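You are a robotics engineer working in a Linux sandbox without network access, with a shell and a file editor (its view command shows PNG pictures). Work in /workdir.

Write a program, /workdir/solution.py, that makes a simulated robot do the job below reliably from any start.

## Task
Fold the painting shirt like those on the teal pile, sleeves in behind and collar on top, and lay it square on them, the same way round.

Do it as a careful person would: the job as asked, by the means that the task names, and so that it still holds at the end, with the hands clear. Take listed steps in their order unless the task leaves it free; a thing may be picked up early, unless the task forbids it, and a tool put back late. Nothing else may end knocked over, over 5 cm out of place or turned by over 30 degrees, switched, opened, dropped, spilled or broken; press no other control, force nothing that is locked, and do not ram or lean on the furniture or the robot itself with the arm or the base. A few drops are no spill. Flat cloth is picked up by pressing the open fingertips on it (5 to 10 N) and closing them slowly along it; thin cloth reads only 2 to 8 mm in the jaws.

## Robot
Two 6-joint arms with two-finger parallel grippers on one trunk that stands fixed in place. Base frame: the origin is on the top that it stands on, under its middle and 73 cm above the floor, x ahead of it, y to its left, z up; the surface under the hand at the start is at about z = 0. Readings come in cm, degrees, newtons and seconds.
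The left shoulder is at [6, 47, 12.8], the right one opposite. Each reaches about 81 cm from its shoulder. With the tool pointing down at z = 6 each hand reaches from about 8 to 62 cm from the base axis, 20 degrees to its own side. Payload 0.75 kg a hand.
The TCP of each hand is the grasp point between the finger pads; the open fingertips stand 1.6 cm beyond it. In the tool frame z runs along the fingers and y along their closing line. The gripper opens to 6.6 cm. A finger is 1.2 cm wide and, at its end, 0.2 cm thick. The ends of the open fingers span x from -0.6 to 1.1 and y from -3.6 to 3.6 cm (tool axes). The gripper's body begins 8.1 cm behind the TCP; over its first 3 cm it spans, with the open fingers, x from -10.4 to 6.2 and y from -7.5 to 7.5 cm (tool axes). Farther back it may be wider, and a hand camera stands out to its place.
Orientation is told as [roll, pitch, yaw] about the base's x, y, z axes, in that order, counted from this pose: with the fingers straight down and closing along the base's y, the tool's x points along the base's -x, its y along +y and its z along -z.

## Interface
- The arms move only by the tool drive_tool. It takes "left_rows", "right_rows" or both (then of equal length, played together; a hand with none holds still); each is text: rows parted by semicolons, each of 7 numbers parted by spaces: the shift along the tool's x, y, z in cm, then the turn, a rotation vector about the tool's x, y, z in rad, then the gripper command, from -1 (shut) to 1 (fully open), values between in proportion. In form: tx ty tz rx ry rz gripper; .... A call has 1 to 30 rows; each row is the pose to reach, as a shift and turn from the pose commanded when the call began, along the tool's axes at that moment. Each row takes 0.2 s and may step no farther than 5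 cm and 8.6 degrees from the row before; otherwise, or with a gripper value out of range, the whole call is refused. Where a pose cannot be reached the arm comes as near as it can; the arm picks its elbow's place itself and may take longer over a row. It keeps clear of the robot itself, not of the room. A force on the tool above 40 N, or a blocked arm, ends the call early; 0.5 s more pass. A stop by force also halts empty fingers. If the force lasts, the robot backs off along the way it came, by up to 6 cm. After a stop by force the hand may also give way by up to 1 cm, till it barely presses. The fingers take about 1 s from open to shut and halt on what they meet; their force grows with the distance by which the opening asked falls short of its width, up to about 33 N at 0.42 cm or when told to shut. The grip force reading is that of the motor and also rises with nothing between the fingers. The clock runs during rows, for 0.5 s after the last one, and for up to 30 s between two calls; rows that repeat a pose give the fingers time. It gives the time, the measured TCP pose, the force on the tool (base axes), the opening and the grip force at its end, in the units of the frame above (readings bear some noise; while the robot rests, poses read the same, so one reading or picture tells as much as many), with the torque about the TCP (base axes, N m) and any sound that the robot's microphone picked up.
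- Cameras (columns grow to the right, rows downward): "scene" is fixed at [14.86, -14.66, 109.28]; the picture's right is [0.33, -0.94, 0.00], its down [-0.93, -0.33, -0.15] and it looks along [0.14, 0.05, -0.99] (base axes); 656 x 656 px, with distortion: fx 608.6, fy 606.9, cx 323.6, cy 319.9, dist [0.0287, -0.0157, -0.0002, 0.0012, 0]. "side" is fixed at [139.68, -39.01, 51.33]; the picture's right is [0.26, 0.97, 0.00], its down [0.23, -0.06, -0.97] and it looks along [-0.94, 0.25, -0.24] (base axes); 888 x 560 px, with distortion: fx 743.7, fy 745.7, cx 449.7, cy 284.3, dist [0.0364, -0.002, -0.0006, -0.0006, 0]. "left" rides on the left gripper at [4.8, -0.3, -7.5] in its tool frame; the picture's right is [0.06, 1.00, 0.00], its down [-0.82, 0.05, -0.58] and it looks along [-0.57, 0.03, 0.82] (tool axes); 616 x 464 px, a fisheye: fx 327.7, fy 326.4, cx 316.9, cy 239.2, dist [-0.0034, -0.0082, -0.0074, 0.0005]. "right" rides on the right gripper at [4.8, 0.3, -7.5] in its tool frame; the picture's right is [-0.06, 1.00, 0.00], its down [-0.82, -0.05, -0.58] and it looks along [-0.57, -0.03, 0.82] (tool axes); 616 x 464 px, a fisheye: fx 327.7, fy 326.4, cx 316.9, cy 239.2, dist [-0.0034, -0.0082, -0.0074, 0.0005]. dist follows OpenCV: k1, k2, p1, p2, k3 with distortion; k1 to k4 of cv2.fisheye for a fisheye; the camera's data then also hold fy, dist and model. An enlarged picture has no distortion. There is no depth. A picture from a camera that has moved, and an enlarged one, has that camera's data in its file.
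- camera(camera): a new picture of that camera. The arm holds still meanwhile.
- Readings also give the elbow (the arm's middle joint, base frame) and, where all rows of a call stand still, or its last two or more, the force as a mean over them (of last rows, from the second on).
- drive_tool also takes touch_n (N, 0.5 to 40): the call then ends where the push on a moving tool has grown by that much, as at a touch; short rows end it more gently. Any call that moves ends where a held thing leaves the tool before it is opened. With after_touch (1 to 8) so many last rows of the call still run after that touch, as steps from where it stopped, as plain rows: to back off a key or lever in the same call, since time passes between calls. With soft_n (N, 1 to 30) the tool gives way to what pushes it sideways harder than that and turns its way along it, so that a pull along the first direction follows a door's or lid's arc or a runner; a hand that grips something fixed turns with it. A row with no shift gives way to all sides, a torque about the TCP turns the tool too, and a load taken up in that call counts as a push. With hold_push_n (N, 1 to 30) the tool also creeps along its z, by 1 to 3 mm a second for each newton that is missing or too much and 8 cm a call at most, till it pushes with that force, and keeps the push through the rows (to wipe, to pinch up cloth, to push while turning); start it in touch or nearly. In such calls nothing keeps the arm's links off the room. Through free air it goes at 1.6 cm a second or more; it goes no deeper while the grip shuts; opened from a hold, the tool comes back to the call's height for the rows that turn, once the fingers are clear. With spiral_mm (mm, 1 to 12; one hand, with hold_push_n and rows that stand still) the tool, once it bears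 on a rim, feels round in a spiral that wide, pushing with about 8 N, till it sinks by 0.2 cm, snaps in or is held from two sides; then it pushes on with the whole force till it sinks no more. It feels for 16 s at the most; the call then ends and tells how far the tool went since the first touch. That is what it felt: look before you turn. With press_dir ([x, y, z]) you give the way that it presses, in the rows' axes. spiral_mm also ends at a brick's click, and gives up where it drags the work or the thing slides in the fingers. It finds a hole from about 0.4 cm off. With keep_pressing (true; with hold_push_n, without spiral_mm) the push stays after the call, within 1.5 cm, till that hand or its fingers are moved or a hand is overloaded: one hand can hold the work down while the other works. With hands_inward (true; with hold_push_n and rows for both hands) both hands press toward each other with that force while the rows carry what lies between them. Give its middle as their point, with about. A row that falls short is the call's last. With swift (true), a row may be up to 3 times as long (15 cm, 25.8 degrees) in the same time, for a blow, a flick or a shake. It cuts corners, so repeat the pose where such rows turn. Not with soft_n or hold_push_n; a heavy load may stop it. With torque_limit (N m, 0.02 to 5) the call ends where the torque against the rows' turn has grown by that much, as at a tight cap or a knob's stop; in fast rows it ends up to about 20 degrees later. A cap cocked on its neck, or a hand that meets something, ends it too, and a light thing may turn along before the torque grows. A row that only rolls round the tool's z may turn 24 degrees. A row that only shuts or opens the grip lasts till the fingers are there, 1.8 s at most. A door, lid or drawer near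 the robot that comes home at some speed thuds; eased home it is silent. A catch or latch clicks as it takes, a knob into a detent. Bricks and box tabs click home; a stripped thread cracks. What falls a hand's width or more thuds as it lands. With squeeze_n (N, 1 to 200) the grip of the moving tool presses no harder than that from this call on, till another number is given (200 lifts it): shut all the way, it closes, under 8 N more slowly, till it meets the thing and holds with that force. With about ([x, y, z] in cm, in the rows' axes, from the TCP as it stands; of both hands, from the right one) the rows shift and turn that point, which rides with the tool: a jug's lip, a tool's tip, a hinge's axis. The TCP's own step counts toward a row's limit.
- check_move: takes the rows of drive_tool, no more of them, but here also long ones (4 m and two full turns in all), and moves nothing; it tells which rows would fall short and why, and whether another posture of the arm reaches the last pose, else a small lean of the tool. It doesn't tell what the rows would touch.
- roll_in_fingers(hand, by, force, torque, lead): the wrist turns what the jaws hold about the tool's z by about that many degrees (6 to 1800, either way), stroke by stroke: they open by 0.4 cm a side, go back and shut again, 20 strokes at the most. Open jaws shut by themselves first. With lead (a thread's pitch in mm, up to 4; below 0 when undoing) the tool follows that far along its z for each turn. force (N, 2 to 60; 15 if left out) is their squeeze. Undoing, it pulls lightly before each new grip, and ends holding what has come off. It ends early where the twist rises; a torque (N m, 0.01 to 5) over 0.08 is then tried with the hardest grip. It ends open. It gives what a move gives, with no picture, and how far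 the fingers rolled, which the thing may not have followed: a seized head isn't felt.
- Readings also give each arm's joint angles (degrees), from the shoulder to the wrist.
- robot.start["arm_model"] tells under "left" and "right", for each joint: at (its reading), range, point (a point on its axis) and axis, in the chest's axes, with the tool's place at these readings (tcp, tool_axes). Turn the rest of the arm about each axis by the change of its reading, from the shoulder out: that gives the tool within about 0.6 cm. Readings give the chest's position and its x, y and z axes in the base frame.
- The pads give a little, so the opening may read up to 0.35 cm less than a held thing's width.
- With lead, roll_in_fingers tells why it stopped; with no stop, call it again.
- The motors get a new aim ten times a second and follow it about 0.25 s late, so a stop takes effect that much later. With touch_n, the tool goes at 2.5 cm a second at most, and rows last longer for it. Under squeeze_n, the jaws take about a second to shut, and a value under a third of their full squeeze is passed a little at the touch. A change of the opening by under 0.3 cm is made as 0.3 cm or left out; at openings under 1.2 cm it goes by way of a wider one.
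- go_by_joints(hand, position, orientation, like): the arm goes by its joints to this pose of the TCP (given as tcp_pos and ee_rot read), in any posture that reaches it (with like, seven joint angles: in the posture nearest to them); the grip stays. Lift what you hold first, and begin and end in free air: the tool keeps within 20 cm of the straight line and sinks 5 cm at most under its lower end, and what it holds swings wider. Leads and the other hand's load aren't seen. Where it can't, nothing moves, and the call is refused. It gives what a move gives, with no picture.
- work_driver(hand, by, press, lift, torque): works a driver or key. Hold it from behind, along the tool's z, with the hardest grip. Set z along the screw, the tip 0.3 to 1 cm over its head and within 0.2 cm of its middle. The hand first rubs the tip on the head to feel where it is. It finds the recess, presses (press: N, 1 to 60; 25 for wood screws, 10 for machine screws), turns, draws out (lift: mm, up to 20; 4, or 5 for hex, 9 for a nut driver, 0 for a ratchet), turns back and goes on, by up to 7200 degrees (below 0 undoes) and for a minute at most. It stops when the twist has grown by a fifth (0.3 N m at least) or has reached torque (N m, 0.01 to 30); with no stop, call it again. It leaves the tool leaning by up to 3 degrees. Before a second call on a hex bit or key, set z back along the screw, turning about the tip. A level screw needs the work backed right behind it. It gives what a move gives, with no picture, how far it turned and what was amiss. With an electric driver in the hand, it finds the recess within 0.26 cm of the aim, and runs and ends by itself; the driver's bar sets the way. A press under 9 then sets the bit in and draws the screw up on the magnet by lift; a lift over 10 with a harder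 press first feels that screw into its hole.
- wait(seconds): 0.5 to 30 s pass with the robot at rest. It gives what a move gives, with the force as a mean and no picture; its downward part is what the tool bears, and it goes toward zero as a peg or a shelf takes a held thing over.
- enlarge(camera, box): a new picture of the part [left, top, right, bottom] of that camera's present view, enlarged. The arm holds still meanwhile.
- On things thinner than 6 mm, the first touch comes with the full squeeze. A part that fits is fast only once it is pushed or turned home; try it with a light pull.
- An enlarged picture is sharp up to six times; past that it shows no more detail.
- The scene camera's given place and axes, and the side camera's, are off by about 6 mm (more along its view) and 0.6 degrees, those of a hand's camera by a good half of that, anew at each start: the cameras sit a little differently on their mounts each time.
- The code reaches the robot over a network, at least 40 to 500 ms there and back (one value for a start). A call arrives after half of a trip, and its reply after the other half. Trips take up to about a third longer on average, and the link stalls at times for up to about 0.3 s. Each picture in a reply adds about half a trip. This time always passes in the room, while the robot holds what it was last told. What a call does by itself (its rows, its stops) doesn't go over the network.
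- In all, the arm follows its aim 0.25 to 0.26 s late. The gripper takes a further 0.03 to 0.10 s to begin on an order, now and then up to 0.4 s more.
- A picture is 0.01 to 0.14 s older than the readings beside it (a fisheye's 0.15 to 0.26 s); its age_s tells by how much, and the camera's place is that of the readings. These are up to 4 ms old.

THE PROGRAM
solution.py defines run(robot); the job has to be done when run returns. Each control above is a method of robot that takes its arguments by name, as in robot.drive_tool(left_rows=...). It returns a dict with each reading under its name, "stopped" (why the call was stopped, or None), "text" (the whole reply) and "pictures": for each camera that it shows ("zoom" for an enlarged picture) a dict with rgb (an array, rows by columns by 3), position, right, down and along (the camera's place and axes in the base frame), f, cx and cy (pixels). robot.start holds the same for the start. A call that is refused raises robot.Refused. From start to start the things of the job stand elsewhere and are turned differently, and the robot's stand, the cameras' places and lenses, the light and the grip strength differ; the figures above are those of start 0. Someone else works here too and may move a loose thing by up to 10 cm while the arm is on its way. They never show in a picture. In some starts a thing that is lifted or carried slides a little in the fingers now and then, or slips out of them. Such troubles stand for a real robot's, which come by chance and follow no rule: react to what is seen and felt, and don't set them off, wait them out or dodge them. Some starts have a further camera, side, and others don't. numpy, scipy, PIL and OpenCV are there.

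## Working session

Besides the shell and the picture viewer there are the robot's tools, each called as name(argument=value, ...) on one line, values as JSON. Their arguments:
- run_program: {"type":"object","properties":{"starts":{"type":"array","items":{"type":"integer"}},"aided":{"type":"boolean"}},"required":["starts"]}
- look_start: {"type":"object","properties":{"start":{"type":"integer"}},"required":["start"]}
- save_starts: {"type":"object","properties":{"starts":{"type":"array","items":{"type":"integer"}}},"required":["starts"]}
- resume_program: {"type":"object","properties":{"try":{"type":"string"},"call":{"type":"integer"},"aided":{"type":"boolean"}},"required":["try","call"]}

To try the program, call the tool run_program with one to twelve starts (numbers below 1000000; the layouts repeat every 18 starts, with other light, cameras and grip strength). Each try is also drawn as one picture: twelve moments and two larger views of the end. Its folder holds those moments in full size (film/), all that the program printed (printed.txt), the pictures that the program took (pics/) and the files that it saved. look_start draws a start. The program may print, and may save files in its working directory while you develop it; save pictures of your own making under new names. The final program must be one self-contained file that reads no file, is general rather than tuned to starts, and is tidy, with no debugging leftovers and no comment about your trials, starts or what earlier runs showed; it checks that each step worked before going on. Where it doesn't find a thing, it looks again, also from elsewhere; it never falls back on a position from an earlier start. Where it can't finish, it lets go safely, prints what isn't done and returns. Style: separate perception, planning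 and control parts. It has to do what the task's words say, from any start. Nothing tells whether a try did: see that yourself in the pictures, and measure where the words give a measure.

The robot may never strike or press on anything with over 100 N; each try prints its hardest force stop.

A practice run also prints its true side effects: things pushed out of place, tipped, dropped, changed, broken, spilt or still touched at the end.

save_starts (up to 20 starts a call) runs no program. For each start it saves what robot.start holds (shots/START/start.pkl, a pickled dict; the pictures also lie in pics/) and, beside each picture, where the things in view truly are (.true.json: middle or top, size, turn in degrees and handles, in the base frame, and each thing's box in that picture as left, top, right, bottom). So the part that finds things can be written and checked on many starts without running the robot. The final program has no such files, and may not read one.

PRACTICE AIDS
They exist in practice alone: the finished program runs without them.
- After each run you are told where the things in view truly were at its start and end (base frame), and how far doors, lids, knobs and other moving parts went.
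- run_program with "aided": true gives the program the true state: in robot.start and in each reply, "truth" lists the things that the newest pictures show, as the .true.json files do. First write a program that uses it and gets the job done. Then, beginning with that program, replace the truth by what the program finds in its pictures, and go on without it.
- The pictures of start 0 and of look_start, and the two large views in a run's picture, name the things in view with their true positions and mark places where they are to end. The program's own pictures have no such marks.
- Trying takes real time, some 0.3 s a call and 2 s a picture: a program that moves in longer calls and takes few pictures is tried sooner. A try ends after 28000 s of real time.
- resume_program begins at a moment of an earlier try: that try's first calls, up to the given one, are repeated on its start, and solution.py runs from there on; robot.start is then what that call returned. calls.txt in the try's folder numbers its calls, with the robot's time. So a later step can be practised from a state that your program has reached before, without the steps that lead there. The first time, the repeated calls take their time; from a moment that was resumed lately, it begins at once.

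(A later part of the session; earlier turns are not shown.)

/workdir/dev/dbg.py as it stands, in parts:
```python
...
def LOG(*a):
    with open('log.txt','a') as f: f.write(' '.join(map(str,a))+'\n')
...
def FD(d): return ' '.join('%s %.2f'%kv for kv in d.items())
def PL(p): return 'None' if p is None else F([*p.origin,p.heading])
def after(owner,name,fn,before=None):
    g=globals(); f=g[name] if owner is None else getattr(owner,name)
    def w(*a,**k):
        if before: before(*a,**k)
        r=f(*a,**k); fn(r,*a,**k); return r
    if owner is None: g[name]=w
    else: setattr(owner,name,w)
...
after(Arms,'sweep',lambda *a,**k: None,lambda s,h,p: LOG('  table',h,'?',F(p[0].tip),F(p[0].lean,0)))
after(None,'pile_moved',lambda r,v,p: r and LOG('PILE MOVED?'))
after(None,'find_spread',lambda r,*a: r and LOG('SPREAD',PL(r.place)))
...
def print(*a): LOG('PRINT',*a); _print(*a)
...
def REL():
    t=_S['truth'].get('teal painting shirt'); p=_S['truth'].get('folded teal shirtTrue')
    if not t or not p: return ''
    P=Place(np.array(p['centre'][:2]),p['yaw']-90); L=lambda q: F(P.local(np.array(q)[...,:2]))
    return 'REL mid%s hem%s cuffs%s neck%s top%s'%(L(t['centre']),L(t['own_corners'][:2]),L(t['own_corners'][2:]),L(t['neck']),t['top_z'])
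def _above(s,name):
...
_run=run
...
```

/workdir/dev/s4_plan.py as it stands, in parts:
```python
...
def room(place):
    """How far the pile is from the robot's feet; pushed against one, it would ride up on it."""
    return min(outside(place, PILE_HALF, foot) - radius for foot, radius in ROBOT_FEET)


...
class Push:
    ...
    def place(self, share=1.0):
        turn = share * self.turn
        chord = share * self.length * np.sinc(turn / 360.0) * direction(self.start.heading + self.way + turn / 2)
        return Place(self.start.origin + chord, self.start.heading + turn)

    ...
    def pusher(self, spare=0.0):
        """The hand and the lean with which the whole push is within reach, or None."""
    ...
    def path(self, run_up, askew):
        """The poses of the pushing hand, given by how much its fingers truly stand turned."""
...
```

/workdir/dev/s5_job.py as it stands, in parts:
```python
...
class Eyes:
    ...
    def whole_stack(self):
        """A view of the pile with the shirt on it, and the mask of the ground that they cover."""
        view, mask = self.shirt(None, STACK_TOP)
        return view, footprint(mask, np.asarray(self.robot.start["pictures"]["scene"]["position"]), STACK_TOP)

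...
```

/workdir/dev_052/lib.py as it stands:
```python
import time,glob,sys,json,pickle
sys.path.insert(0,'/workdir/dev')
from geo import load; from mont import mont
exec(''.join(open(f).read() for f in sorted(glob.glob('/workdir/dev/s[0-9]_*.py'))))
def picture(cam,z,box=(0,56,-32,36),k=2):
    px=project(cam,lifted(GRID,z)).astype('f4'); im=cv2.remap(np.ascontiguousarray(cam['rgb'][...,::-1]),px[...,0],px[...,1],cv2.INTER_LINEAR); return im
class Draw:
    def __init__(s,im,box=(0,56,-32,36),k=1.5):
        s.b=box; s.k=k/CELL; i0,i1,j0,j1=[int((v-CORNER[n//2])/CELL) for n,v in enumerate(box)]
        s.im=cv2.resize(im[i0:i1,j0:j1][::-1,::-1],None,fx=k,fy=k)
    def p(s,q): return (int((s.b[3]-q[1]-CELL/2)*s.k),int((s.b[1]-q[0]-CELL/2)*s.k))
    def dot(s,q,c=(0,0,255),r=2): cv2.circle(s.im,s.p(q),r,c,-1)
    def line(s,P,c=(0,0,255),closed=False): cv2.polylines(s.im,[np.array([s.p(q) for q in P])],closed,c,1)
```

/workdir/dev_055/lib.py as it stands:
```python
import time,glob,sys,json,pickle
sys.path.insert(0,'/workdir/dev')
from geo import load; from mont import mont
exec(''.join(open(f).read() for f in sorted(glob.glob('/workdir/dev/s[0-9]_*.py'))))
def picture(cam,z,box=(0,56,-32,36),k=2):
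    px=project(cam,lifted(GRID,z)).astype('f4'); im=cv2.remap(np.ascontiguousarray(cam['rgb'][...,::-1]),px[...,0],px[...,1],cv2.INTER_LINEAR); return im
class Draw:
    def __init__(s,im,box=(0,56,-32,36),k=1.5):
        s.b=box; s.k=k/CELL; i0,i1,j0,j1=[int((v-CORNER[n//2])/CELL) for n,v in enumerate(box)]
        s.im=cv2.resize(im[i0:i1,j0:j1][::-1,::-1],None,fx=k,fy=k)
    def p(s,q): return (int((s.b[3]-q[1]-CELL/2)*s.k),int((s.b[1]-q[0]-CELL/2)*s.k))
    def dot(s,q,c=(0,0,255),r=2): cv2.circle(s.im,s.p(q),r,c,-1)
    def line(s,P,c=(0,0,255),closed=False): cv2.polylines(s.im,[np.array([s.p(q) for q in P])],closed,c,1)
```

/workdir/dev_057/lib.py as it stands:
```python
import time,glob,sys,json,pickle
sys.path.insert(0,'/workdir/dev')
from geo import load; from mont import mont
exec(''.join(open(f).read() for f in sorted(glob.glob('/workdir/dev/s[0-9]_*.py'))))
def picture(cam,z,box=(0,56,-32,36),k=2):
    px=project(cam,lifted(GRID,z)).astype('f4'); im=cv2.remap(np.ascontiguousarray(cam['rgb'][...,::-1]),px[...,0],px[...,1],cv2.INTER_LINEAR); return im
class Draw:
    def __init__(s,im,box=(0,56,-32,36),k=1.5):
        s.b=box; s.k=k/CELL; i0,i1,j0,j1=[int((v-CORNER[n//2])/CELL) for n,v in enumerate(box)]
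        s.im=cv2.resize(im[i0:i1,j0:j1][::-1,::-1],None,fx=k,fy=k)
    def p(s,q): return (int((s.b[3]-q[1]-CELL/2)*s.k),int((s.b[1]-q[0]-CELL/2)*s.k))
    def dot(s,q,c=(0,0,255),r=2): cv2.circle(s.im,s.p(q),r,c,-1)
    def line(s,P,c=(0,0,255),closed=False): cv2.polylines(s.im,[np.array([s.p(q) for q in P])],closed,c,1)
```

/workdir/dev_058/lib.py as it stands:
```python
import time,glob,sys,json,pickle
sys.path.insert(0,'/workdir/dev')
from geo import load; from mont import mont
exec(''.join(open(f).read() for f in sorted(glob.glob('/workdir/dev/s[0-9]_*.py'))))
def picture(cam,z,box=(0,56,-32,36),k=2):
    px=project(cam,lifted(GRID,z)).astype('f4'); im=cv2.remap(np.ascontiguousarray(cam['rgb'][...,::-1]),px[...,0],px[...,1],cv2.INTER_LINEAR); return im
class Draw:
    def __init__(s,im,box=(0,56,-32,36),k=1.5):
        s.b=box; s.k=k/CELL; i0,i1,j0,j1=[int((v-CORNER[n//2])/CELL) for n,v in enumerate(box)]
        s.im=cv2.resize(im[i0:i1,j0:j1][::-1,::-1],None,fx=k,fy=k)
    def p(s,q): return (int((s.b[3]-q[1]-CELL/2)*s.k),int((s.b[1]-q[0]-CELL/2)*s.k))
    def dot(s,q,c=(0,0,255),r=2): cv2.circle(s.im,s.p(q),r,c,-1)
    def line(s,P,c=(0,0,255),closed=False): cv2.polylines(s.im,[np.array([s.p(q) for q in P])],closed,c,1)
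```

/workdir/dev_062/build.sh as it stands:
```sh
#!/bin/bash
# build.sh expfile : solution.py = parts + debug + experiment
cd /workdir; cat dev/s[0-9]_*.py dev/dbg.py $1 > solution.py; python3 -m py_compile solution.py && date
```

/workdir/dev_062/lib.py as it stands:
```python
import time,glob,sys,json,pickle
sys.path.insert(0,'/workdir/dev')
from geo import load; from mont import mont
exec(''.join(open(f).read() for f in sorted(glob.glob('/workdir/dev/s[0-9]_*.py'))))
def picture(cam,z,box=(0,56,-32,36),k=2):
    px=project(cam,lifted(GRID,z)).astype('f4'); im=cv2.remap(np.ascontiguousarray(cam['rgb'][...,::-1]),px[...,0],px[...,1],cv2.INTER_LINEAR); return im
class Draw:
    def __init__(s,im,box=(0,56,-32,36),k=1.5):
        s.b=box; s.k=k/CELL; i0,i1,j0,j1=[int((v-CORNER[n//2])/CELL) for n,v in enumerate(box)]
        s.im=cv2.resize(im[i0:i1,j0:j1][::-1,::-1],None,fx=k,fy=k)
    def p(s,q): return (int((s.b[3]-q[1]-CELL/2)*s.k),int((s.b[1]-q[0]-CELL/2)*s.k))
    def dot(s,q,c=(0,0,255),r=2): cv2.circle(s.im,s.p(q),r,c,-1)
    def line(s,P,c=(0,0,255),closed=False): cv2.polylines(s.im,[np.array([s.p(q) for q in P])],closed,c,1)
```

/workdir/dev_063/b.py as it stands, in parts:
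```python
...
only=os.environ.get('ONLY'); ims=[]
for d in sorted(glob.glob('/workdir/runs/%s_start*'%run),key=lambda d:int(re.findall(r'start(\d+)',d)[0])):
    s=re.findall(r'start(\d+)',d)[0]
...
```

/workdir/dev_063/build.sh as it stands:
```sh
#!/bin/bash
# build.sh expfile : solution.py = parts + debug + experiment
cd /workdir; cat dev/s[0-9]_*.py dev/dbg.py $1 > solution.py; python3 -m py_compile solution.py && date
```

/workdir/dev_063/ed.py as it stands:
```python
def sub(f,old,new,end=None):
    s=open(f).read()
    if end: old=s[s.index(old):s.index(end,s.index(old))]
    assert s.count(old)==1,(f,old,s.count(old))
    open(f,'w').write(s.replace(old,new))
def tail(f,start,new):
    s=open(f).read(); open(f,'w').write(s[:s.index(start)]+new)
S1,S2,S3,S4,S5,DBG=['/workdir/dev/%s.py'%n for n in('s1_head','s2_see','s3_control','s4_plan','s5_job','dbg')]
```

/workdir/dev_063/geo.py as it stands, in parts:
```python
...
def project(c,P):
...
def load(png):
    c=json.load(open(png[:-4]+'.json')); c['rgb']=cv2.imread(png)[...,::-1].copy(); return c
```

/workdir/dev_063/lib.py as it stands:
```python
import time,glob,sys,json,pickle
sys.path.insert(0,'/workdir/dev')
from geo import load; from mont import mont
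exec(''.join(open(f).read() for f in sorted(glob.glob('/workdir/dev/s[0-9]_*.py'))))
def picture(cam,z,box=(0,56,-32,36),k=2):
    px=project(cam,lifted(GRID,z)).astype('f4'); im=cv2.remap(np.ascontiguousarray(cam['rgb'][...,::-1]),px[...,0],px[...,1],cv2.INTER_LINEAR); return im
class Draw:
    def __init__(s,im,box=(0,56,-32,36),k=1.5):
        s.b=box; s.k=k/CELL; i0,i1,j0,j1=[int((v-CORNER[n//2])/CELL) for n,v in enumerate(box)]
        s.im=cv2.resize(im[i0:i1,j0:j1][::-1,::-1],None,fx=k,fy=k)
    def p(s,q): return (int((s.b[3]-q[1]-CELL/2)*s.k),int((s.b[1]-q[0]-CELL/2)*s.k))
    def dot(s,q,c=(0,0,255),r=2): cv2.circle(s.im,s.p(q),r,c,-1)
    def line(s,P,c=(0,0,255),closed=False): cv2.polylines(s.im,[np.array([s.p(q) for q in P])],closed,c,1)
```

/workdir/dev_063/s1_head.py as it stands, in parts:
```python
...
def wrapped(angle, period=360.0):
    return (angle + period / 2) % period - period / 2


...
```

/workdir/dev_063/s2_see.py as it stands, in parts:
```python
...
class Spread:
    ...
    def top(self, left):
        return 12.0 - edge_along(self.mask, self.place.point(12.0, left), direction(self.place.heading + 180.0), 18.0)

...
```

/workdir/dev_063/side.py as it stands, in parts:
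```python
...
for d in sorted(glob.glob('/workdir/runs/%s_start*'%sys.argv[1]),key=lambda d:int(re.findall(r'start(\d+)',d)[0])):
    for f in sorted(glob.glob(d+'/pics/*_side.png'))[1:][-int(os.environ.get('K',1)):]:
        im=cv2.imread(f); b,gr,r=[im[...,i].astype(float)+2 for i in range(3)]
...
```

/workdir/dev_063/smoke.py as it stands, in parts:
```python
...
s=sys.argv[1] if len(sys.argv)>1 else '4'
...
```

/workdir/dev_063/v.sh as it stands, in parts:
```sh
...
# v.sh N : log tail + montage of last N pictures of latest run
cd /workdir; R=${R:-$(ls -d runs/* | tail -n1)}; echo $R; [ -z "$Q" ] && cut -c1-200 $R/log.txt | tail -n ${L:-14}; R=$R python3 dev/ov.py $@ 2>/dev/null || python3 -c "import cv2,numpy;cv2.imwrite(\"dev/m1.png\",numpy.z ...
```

View /workdir/dev/m1.png

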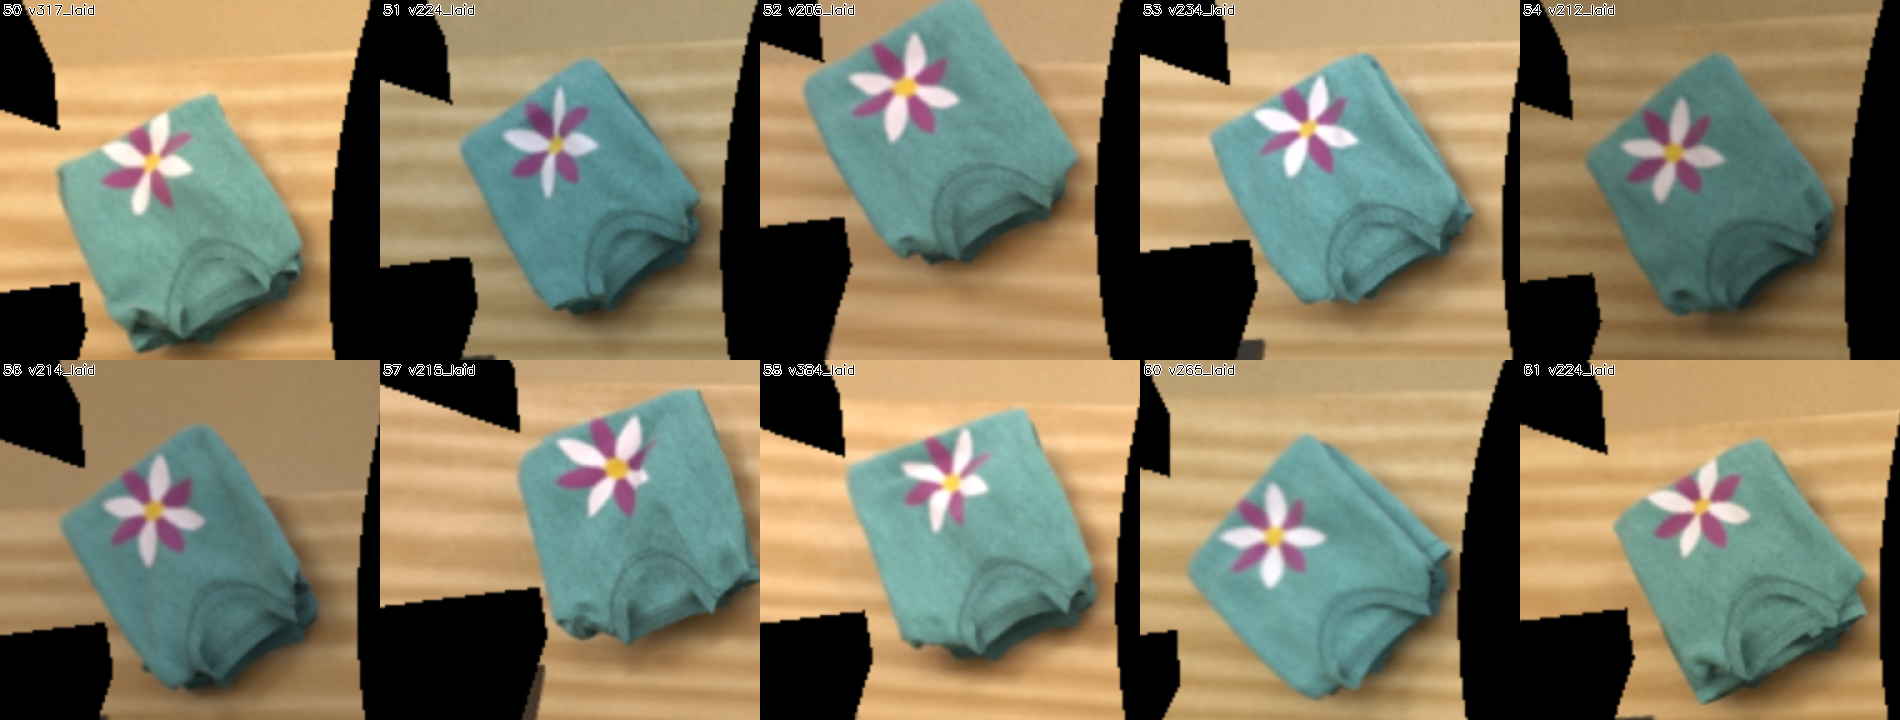

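```bash
cd /workdir/dev && cat > t26.py <<'EOF'
from lib import *
import re
ims=[]
for d in sorted(glob.glob('/workdir/runs/%s_start*'%sys.argv[1])):
    fs=sorted(glob.glob(d+'/pics/*_side.png')); L=open(d+'/log.txt').read()
    m=re.findall(r"ONPILE .*top(\S+) \['(.*?)', '(.*?)'\]",L)
    if len(fs)<1 or not m or fs[-1].endswith('000_side.png'): continue
    c=load(fs[-1]); p=json.loads(m[-1][2]); u,v=project(c,[p[0],p[1],4.0]).astype(int); s=int(c['f']*19/np.linalg.norm(c['position']-np.array([p[0],p[1],4])))
    im=cv2.resize(cv2.imread(fs[-1])[max(v-s*2//3,0):v+s*2//3,max(u-s,0):u+s],(600,400),interpolation=cv2.INTER_CUBIC); cv2.putText(im,d[-2:]+' top '+m[-1][0],(5,20),0,0.7,(0,0,255),2); ims.append(im)
while len(ims)%3: ims.append(ims[0]*0)
cv2.imwrite('m1.png',np.vstack([np.hstack(ims[i:i+3]) for i in range(0,len(ims),3)]))
EOF
python3 t26.py 063; python3 -c "
import json;print(json.dumps(json.load(open('/workdir/shots/0/pics/000_scene.true.json')))[:1800])"
```

```text
{"time_s": 0.0, "things": [{"name": "teal painting shirt", "centre": [31.2, 23.9, 3.2], "corners": [[41.8, 21.7, 0.2], [22.1, 32.0, 0.4], [20.2, 26.7, 0.4], [38.4, 13.4, 0.8]], "top_z": 11.1, "own_corners": [[23.6, 21.7, 0.1], [30.5, 24.1, 0.1], [38.2, 15.3, 0.1], [24.2, 30.2, 0.1]], "lies_open": 0.2, "neck": [39.9, 23.5, 0.5], "box": [86, 203, 215, 309]}, {"name": "folded teal shirt", "centre": [34.0, 47.7, 3.1], "size": [18.9, 22.9, 2.1], "yaw": 104.0, "tilt": 0, "foot_top_z": [2.1, 4.2], "box": [-17, 133, 79, 257]}, {"name": "folded teal shirt", "centre": [33.0, 46.5, 1.0], "size": [18.9, 22.9, 2.1], "yaw": 101.0, "tilt": 0, "foot_top_z": [-0.2, 2.2], "box": [-10, 150, 89, 263]}]}
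```

View /workdir/dev/m1.png

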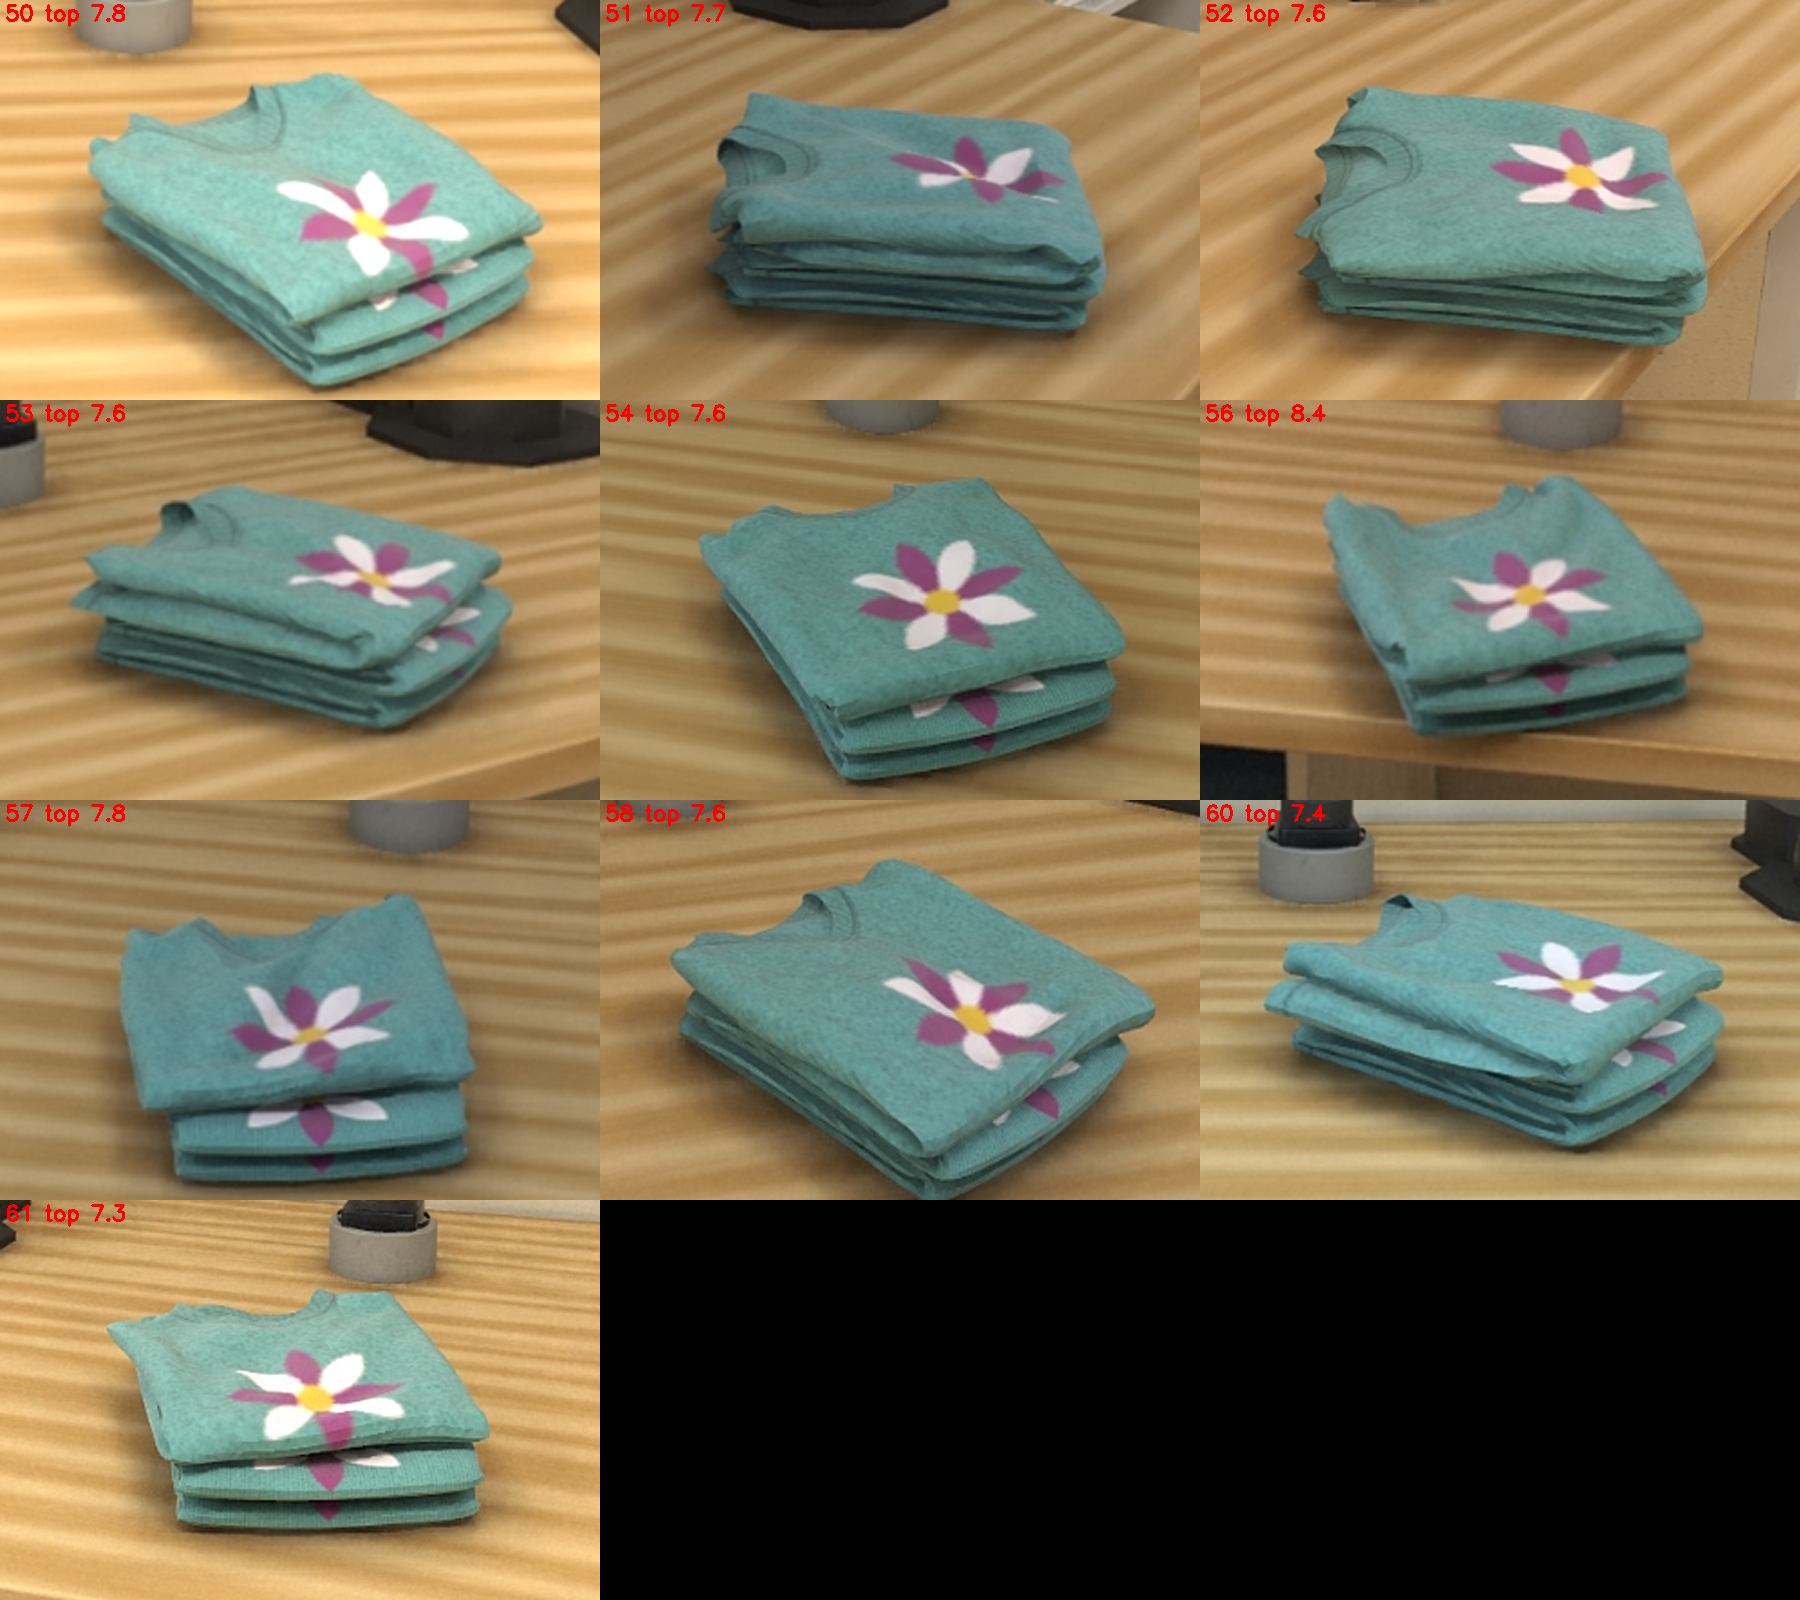

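```bash
cd /workdir/dev && cat > /tmp/e6.py <<'EOF'
import sys; sys.path.insert(0,'/workdir/dev')
from ed import *
sub(DBG,"neck%s top%s'%(L(t['centre']),L(t['own_corners'][:2]),L(t['own_corners'][2:]),L(t['neck']),t['top_z'])","neck%s top%s'%(L(t['centre']),L(t['own_corners'][:2]),L(t['own_corners'][2:]),L(t['neck']),t['top_z'])+' CORN'+L(t['corners'])")
sub(DBG,"after(None,'pile_moved'","after(Stacker,'push',lambda r,s,*a: LOG('askew',FD(s.askew),'room %.1f'%room(s.bench.pile)))\nafter(Push,'path',lambda r,p,*a: LOG('AIM',p.pusher()[0][0],'w%d l%.0f t%.0f'%(wrapped(p.way-p.slant),p.length,p.turn),PL(p.place())))\nafter(None,'pile_moved'")
EOF
python3 /tmp/e6.py; cat > exp.py <<'EOF'
def experiment(robot):
    after(Bench,'check',lambda *a: None,lambda s,f,w: LOG('CHECK',w,FD(f)))
    _run(robot)
EOF
cd .. && dev/build.sh dev/exp.py && N=150 python3 dev/smoke.py | tail -3; python3 dev/t8.py | sed -n 16,24p; rm -rf dev_064; cp -r dev dev_064
```

```text
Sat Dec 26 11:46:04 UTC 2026
PRINT EXC KeyboardInterrupt()
END #182 real 3
EXC KeyboardInterrupt()
towed
dock None
Place(origin=array([40.05915519,  2.74056301]), heading=np.float64(28.029650270869173))
climb None
undo SETBACK there is no way to slide the pile
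Place(origin=array([40.05915519,  2.74056301]), heading=np.float64(28.029650270869173)) Place(origin=array([30.6961899 , 37.96205157]), heading=np.float64(-1.0925040826237762))
towback None
[15.3 -0.7 10.8] -84.41349359462768
[(0, 53), (27, 66), (14, 43), (0, 18), (0, -11), (0, -47), (0, -90), (0, -133), (4, -163)]
```

run_program(starts=[62,63,64,65,66,67,70,73,74,76,77,78], aided=true)

```text
start 62: the program ran to its end; ended at 444 s after 261 calls; force stops 0; side effects: none; picture: runs/064_start62/film.png
truly, at the start (base frame, cm): teal painting shirt middle [22.6, 19.9, 3.2], its own corners (two of the hem, then the upper outer ends) [[14.7, 19.4, 0.1], [21.9, 20.3, 0.1], [27.7, 10.2, 0.1], [17.0, 27.5, 0.1]], the middle of its top edge [31.0, 17.8, 0.5], 20% lying open; folded teal shirt middle [38.3, 40.7, 3.1], turned 94.0 degrees; folded teal shirt middle [37.1, 40.1, 1.0], turned 91.0 degrees
truly, at the end (base frame, cm): teal painting shirt middle [37.2, 39.1, 5.4], its own corners (two of the hem, then the upper outer ends) [[27.8, 35.0, 5.2], [27.6, 41.5, 5.0], [33.5, 37.4, 5.5], [37.8, 40.0, 5.8]], the middle of its top edge [26.7, 38.0, 4.8], 28% lying open; folded teal shirt middle [38.1, 39.4, 3.1], turned 92.0 degrees; folded teal shirt middle [36.8, 38.8, 1.0], turned 92.0 degrees

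start 63: the program ran to its end; ended at 464 s after 238 calls; force stops 0; side effects: none; picture: runs/064_start63/film.png
truly, at the start (base frame, cm): teal painting shirt middle [27.6, 25.2, 3.2], its own corners (two of the hem, then the upper outer ends) [[19.8, 23.6, 0.1], [26.8, 25.4, 0.1], [33.9, 16.1, 0.1], [21.0, 32.0, 0.1]], the middle of its top edge [36.2, 24.1, 0.5], 20% lying open; folded teal shirt middle [38.9, 50.9, 3.1], turned 66.0 degrees; folded teal shirt middle [38.0, 50.5, 1.0], turned 63.0 degrees
truly, at the end (base frame, cm): teal painting shirt middle [38.5, 51.0, 5.4], its own corners (two of the hem, then the upper outer ends) [[29.9, 51.4, 5.0], [32.5, 57.8, 5.0], [39.0, 53.2, 5.1], [34.8, 54.3, 5.5]], the middle of its top edge [27.6, 55.8, 4.3], 30% lying open; folded teal shirt middle [37.8, 50.8, 3.1], turned 67.0 degrees; folded teal shirt middle [36.8, 50.9, 1.0], turned 66.0 degrees

start 64: the program ran to its end; ended at 436 s after 251 calls; force stops 0; side effects: none; picture: runs/064_start64/film.png
truly, at the start (base frame, cm): teal painting shirt middle [19.6, 10.9, 3.2], its own corners (two of the hem, then the upper outer ends) [[12.2, 13.8, 0.1], [19.1, 11.5, 0.1], [19.9, -0.1, 0.1], [17.8, 20.2, 0.1]], the middle of its top edge [26.2, 5.4, 0.5], 21% lying open; folded teal shirt middle [32.5, 46.0, 3.1], turned 92.0 degrees; folded teal shirt middle [31.5, 45.6, 1.0], turned 89.0 degrees
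truly, at the end (base frame, cm): teal painting shirt middle [32.5, 46.3, 5.3], its own corners (two of the hem, then the upper outer ends) [[25.3, 38.9, 5.2], [25.0, 52.6, 5.5], [28.9, 54.2, 5.0], [31.7, 43.5, 4.7]], the middle of its top edge [20.6, 45.2, 4.0], 31% lying open; folded teal shirt middle [32.5, 46.3, 3.1], turned 92.0 degrees; folded teal shirt middle [31.4, 45.5, 1.0], turned 89.0 degrees

start 65: the program ran to its end; ended at 1035 s after 547 calls; force stops 0; side effects: smock pile was pushed out of place; smock is still touched; picture: runs/064_start65/film.png
truly, at the start (base frame, cm): teal painting shirt middle [23.2, 17.7, 3.2], its own corners (two of the hem, then the upper outer ends) [[15.4, 19.3, 0.1], [22.7, 18.2, 0.1], [25.5, 6.9, 0.1], [19.9, 26.5, 0.1]], the middle of its top edge [30.8, 13.4, 0.5], 20% lying open; folded teal shirt middle [32.1, 39.4, 3.1], turned 110.0 degrees; folded teal shirt middle [31.2, 38.5, 1.0], turned 107.0 degrees
truly, at the end (base frame, cm): teal painting shirt middle [24.0, -8.6, 3.2], its own corners (two of the hem, then the upper outer ends) [[19.7, -15.9, 0.7], [17.5, -11.6, 0.6], [20.0, -6.8, 0.9], [27.3, -12.7, 1.5]], the middle of its top edge [14.5, -13.4, 0.2], 23% lying open; folded teal shirt middle [41.0, 3.3, 3.1], turned 125.0 degrees; folded teal shirt middle [39.8, 4.7, 1.0], turned 124.0 degrees
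EXC KeyboardInterrupt()

start 66: the program ran to its end; ended at 440 s after 257 calls; force stops 0; side effects: none; picture: runs/064_start66/film.png
truly, at the start (base frame, cm): teal painting shirt middle [28.2, 23.0, 3.2], its own corners (two of the hem, then the upper outer ends) [[20.3, 23.6, 0.1], [27.6, 23.4, 0.1], [31.7, 12.5, 0.1], [23.9, 31.4, 0.1]], the middle of its top edge [36.2, 19.6, 0.5], 21% lying open; folded teal shirt middle [33.6, 43.0, 3.1], turned 65.0 degrees; folded teal shirt middle [32.7, 42.5, 1.0], turned 63.0 degrees
truly, at the end (base frame, cm): teal painting shirt middle [32.8, 42.7, 5.5], its own corners (two of the hem, then the upper outer ends) [[22.7, 41.9, 5.3], [30.1, 53.2, 5.3], [31.9, 44.3, 4.7], [30.5, 39.5, 5.8]], the middle of its top edge [23.2, 48.5, 4.2], 29% lying open; folded teal shirt middle [33.0, 42.5, 3.1], turned 69.0 degrees; folded teal shirt middle [32.5, 42.5, 1.0], turned 71.0 degrees

start 67: the program ran to its end; ended at 394 s after 236 calls; force stops 0; side effects: none; picture: runs/064_start67/film.png
truly, at the start (base frame, cm): teal painting shirt middle [21.2, 13.4, 3.2], its own corners (two of the hem, then the upper outer ends) [[13.4, 11.9, 0.1], [20.5, 13.6, 0.1], [27.3, 4.2, 0.1], [14.8, 20.3, 0.1]], the middle of its top edge [29.8, 12.2, 0.5], 20% lying open; folded teal shirt middle [30.4, 40.1, 3.1], turned 82.0 degrees; folded teal shirt middle [29.4, 40.5, 1.0], turned 79.0 degrees
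truly, at the end (base frame, cm): teal painting shirt middle [30.9, 39.0, 5.4], its own corners (two of the hem, then the upper outer ends) [[21.7, 37.4, 5.1], [24.5, 45.2, 5.3], [26.9, 45.0, 5.3], [27.4, 33.2, 5.0]], the middle of its top edge [19.6, 40.5, 4.2], 28% lying open; folded teal shirt middle [30.8, 39.2, 3.1], turned 83.0 degrees; folded teal shirt middle [29.6, 40.1, 1.0], turned 81.0 degrees

start 70: the program ran to its end; ended at 588 s after 270 calls; force stops 0; side effects: none; picture: runs/064_start70/film.png
truly, at the start (base frame, cm): teal painting shirt middle [16.4, 21.5, 3.2], its own corners (two of the hem, then the upper outer ends) [[8.6, 20.2, 0.1], [15.7, 21.8, 0.1], [22.3, 12.1, 0.1], [10.2, 28.6, 0.1]], the middle of its top edge [25.0, 20.0, 0.5], 21% lying open; folded teal shirt middle [31.2, 40.7, 3.1], turned 94.0 degrees; folded teal shirt middle [30.0, 40.1, 1.0], turned 91.0 degrees
truly, at the end (base frame, cm): teal painting shirt middle [32.3, 38.4, 5.4], its own corners (two of the hem, then the upper outer ends) [[23.6, 33.6, 5.8], [23.4, 38.8, 5.3], [28.2, 35.1, 4.8], [29.2, 39.8, 5.4]], the middle of its top edge [21.5, 39.0, 4.8], 28% lying open; folded teal shirt middle [32.9, 39.1, 3.1], turned 85.0 degrees; folded teal shirt middle [31.9, 38.8, 1.0], turned 86.0 degrees

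start 73: the program ran to its end; ended at 475 s after 227 calls; force stops 0; side effects: none; picture: runs/064_start73/film.png
truly, at the start (base frame, cm): teal painting shirt middle [30.0, 26.1, 3.2], its own corners (two of the hem, then the upper outer ends) [[22.1, 25.6, 0.1], [29.3, 26.5, 0.1], [35.0, 16.3, 0.1], [24.4, 33.8, 0.1]], the middle of its top edge [38.4, 23.9, 0.5], 20% lying open; folded teal shirt middle [30.8, 48.1, 3.1], turned 82.0 degrees; folded teal shirt middle [29.8, 48.5, 1.0], turned 79.0 degrees
truly, at the end (base frame, cm): teal painting shirt middle [31.9, 47.1, 5.3], its own corners (two of the hem, then the upper outer ends) [[23.0, 46.2, 5.0], [22.8, 52.6, 5.1], [27.5, 52.7, 5.1], [30.6, 47.4, 5.2]], the middle of its top edge [21.4, 47.8, 4.8], 28% lying open; folded teal shirt middle [32.3, 46.8, 3.1], turned 90.0 degrees; folded teal shirt middle [31.0, 46.7, 1.0], turned 89.0 degrees

start 74: the program ran to its end; ended at 579 s after 274 calls; force stops 0; side effects: none; picture: runs/064_start74/film.png
truly, at the start (base frame, cm): teal painting shirt middle [16.0, 6.2, 3.2], its own corners (two of the hem, then the upper outer ends) [[8.3, 4.5, 0.1], [15.3, 6.4, 0.1], [22.5, -2.8, 0.1], [9.4, 12.9, 0.1]], the middle of its top edge [24.7, 5.3, 0.5], 20% lying open; folded teal shirt middle [31.0, 43.1, 3.1], turned 78.0 degrees; folded teal shirt middle [30.0, 43.3, 1.0], turned 75.0 degrees
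truly, at the end (base frame, cm): teal painting shirt middle [32.5, 41.9, 5.3], its own corners (two of the hem, then the upper outer ends) [[24.3, 39.5, 5.1], [24.9, 45.6, 5.4], [30.4, 46.5, 5.1], [27.7, 43.3, 4.7]], the middle of its top edge [21.3, 45.5, 4.3], 30% lying open; folded teal shirt middle [31.4, 42.7, 3.1], turned 77.0 degrees; folded teal shirt middle [29.9, 42.9, 1.0], turned 78.0 degrees

start 76: the program ran to its end; ended at 474 s after 235 calls; force stops 0; side effects: none; picture: runs/064_start76/film.png
truly, at the start (base frame, cm): teal painting shirt middle [21.5, 17.4, 3.2], its own corners (two of the hem, then the upper outer ends) [[13.6, 17.7, 0.1], [20.9, 17.8, 0.1], [25.4, 7.1, 0.1], [16.8, 25.6, 0.1]], the middle of its top edge [29.6, 14.3, 0.5], 20% lying open; folded teal shirt middle [31.0, 38.4, 3.1], turned 88.0 degrees; folded teal shirt middle [30.0, 38.3, 1.0], turned 85.0 degrees
truly, at the end (base frame, cm): teal painting shirt middle [31.9, 37.4, 5.3], its own corners (two of the hem, then the upper outer ends) [[22.3, 36.8, 5.5], [23.0, 43.4, 5.4], [30.2, 38.4, 4.7], [30.7, 37.9, 6.2]], the middle of its top edge [21.3, 38.3, 4.8], 29% lying open; folded teal shirt middle [32.3, 37.0, 3.1], turned 83.0 degrees; folded teal shirt middle [31.2, 37.4, 1.0], turned 84.0 degrees

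start 77: the program ran to its end; ended at 395 s after 231 calls; force stops 0; side effects: none; picture: runs/064_start77/film.png
truly, at the start (base frame, cm): teal painting shirt middle [32.0, 9.0, 3.2], its own corners (two of the hem, then the upper outer ends) [[24.1, 8.9, 0.1], [31.4, 9.4, 0.1], [36.6, -1.0, 0.1], [26.8, 16.9, 0.1]], the middle of its top edge [40.3, 6.4, 0.5], 20% lying open; folded teal shirt middle [28.5, 34.7, 3.1], turned 80.0 degrees; folded teal shirt middle [27.5, 35.0, 1.0], turned 77.0 degrees
truly, at the end (base frame, cm): teal painting shirt middle [30.3, 34.7, 5.4], its own corners (two of the hem, then the upper outer ends) [[22.0, 29.3, 5.2], [24.9, 43.3, 5.6], [30.3, 42.2, 5.8], [27.0, 35.9, 5.3]], the middle of its top edge [18.9, 37.3, 3.9], 29% lying open; folded teal shirt middle [30.5, 34.9, 3.1], turned 76.0 degrees; folded teal shirt middle [29.5, 35.0, 1.0], turned 76.0 degrees

start 78: the program ran to its end; ended at 992 s after 578 calls; force stops 0; side effects: none; picture: runs/064_start78/film.png
truly, at the start (base frame, cm): teal painting shirt middle [27.3, 27.1, 3.2], its own corners (two of the hem, then the upper outer ends) [[19.9, 29.9, 0.1], [26.9, 27.7, 0.1], [27.9, 16.1, 0.1], [25.4, 36.4, 0.1]], the middle of its top edge [34.1, 21.7, 0.5], 20% lying open; folded teal shirt middle [41.0, 52.1, 3.1], turned 99.0 degrees; folded teal shirt middle [39.9, 51.0, 1.0], turned 96.0 degrees
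truly, at the end (base frame, cm): teal painting shirt middle [36.1, -8.6, 0.7], its own corners (two of the hem, then the upper outer ends) [[11.0, -6.0, 0.2], [28.6, 9.8, 0.7], [52.1, 0.5, 0.1], [39.7, -25.4, 0.4]], the middle of its top edge [50.0, -20.7, 0.2], 75% lying open; folded teal shirt middle [39.9, 51.0, 1.0], turned 96.0 degrees; folded teal shirt middle [41.0, 52.1, 3.1], turned 99.0 degrees
This attempt has failed: the first side isn't folded well (askew)
Spreading anew: the left hand can't reach [ 9.8 -1.4  0. ]
Spreading anew: the left hand can't reach [ 9.7 -1.2  0. ]
Spreading anew: the left hand can't reach [ 8.1 -0.4  0. ]
Spreading anew: the right hand can't reach [8.2 8.1 0. ]
Spreading anew: the right hand can't reach [8.2 8.1 0. ]
Spreading anew: the left hand can't reach [55.1 -5.4  0. ]
Spreading anew: the left hand can't reach [55.1 -4.6  0. ]
EXC KeyboardInterrupt()
```

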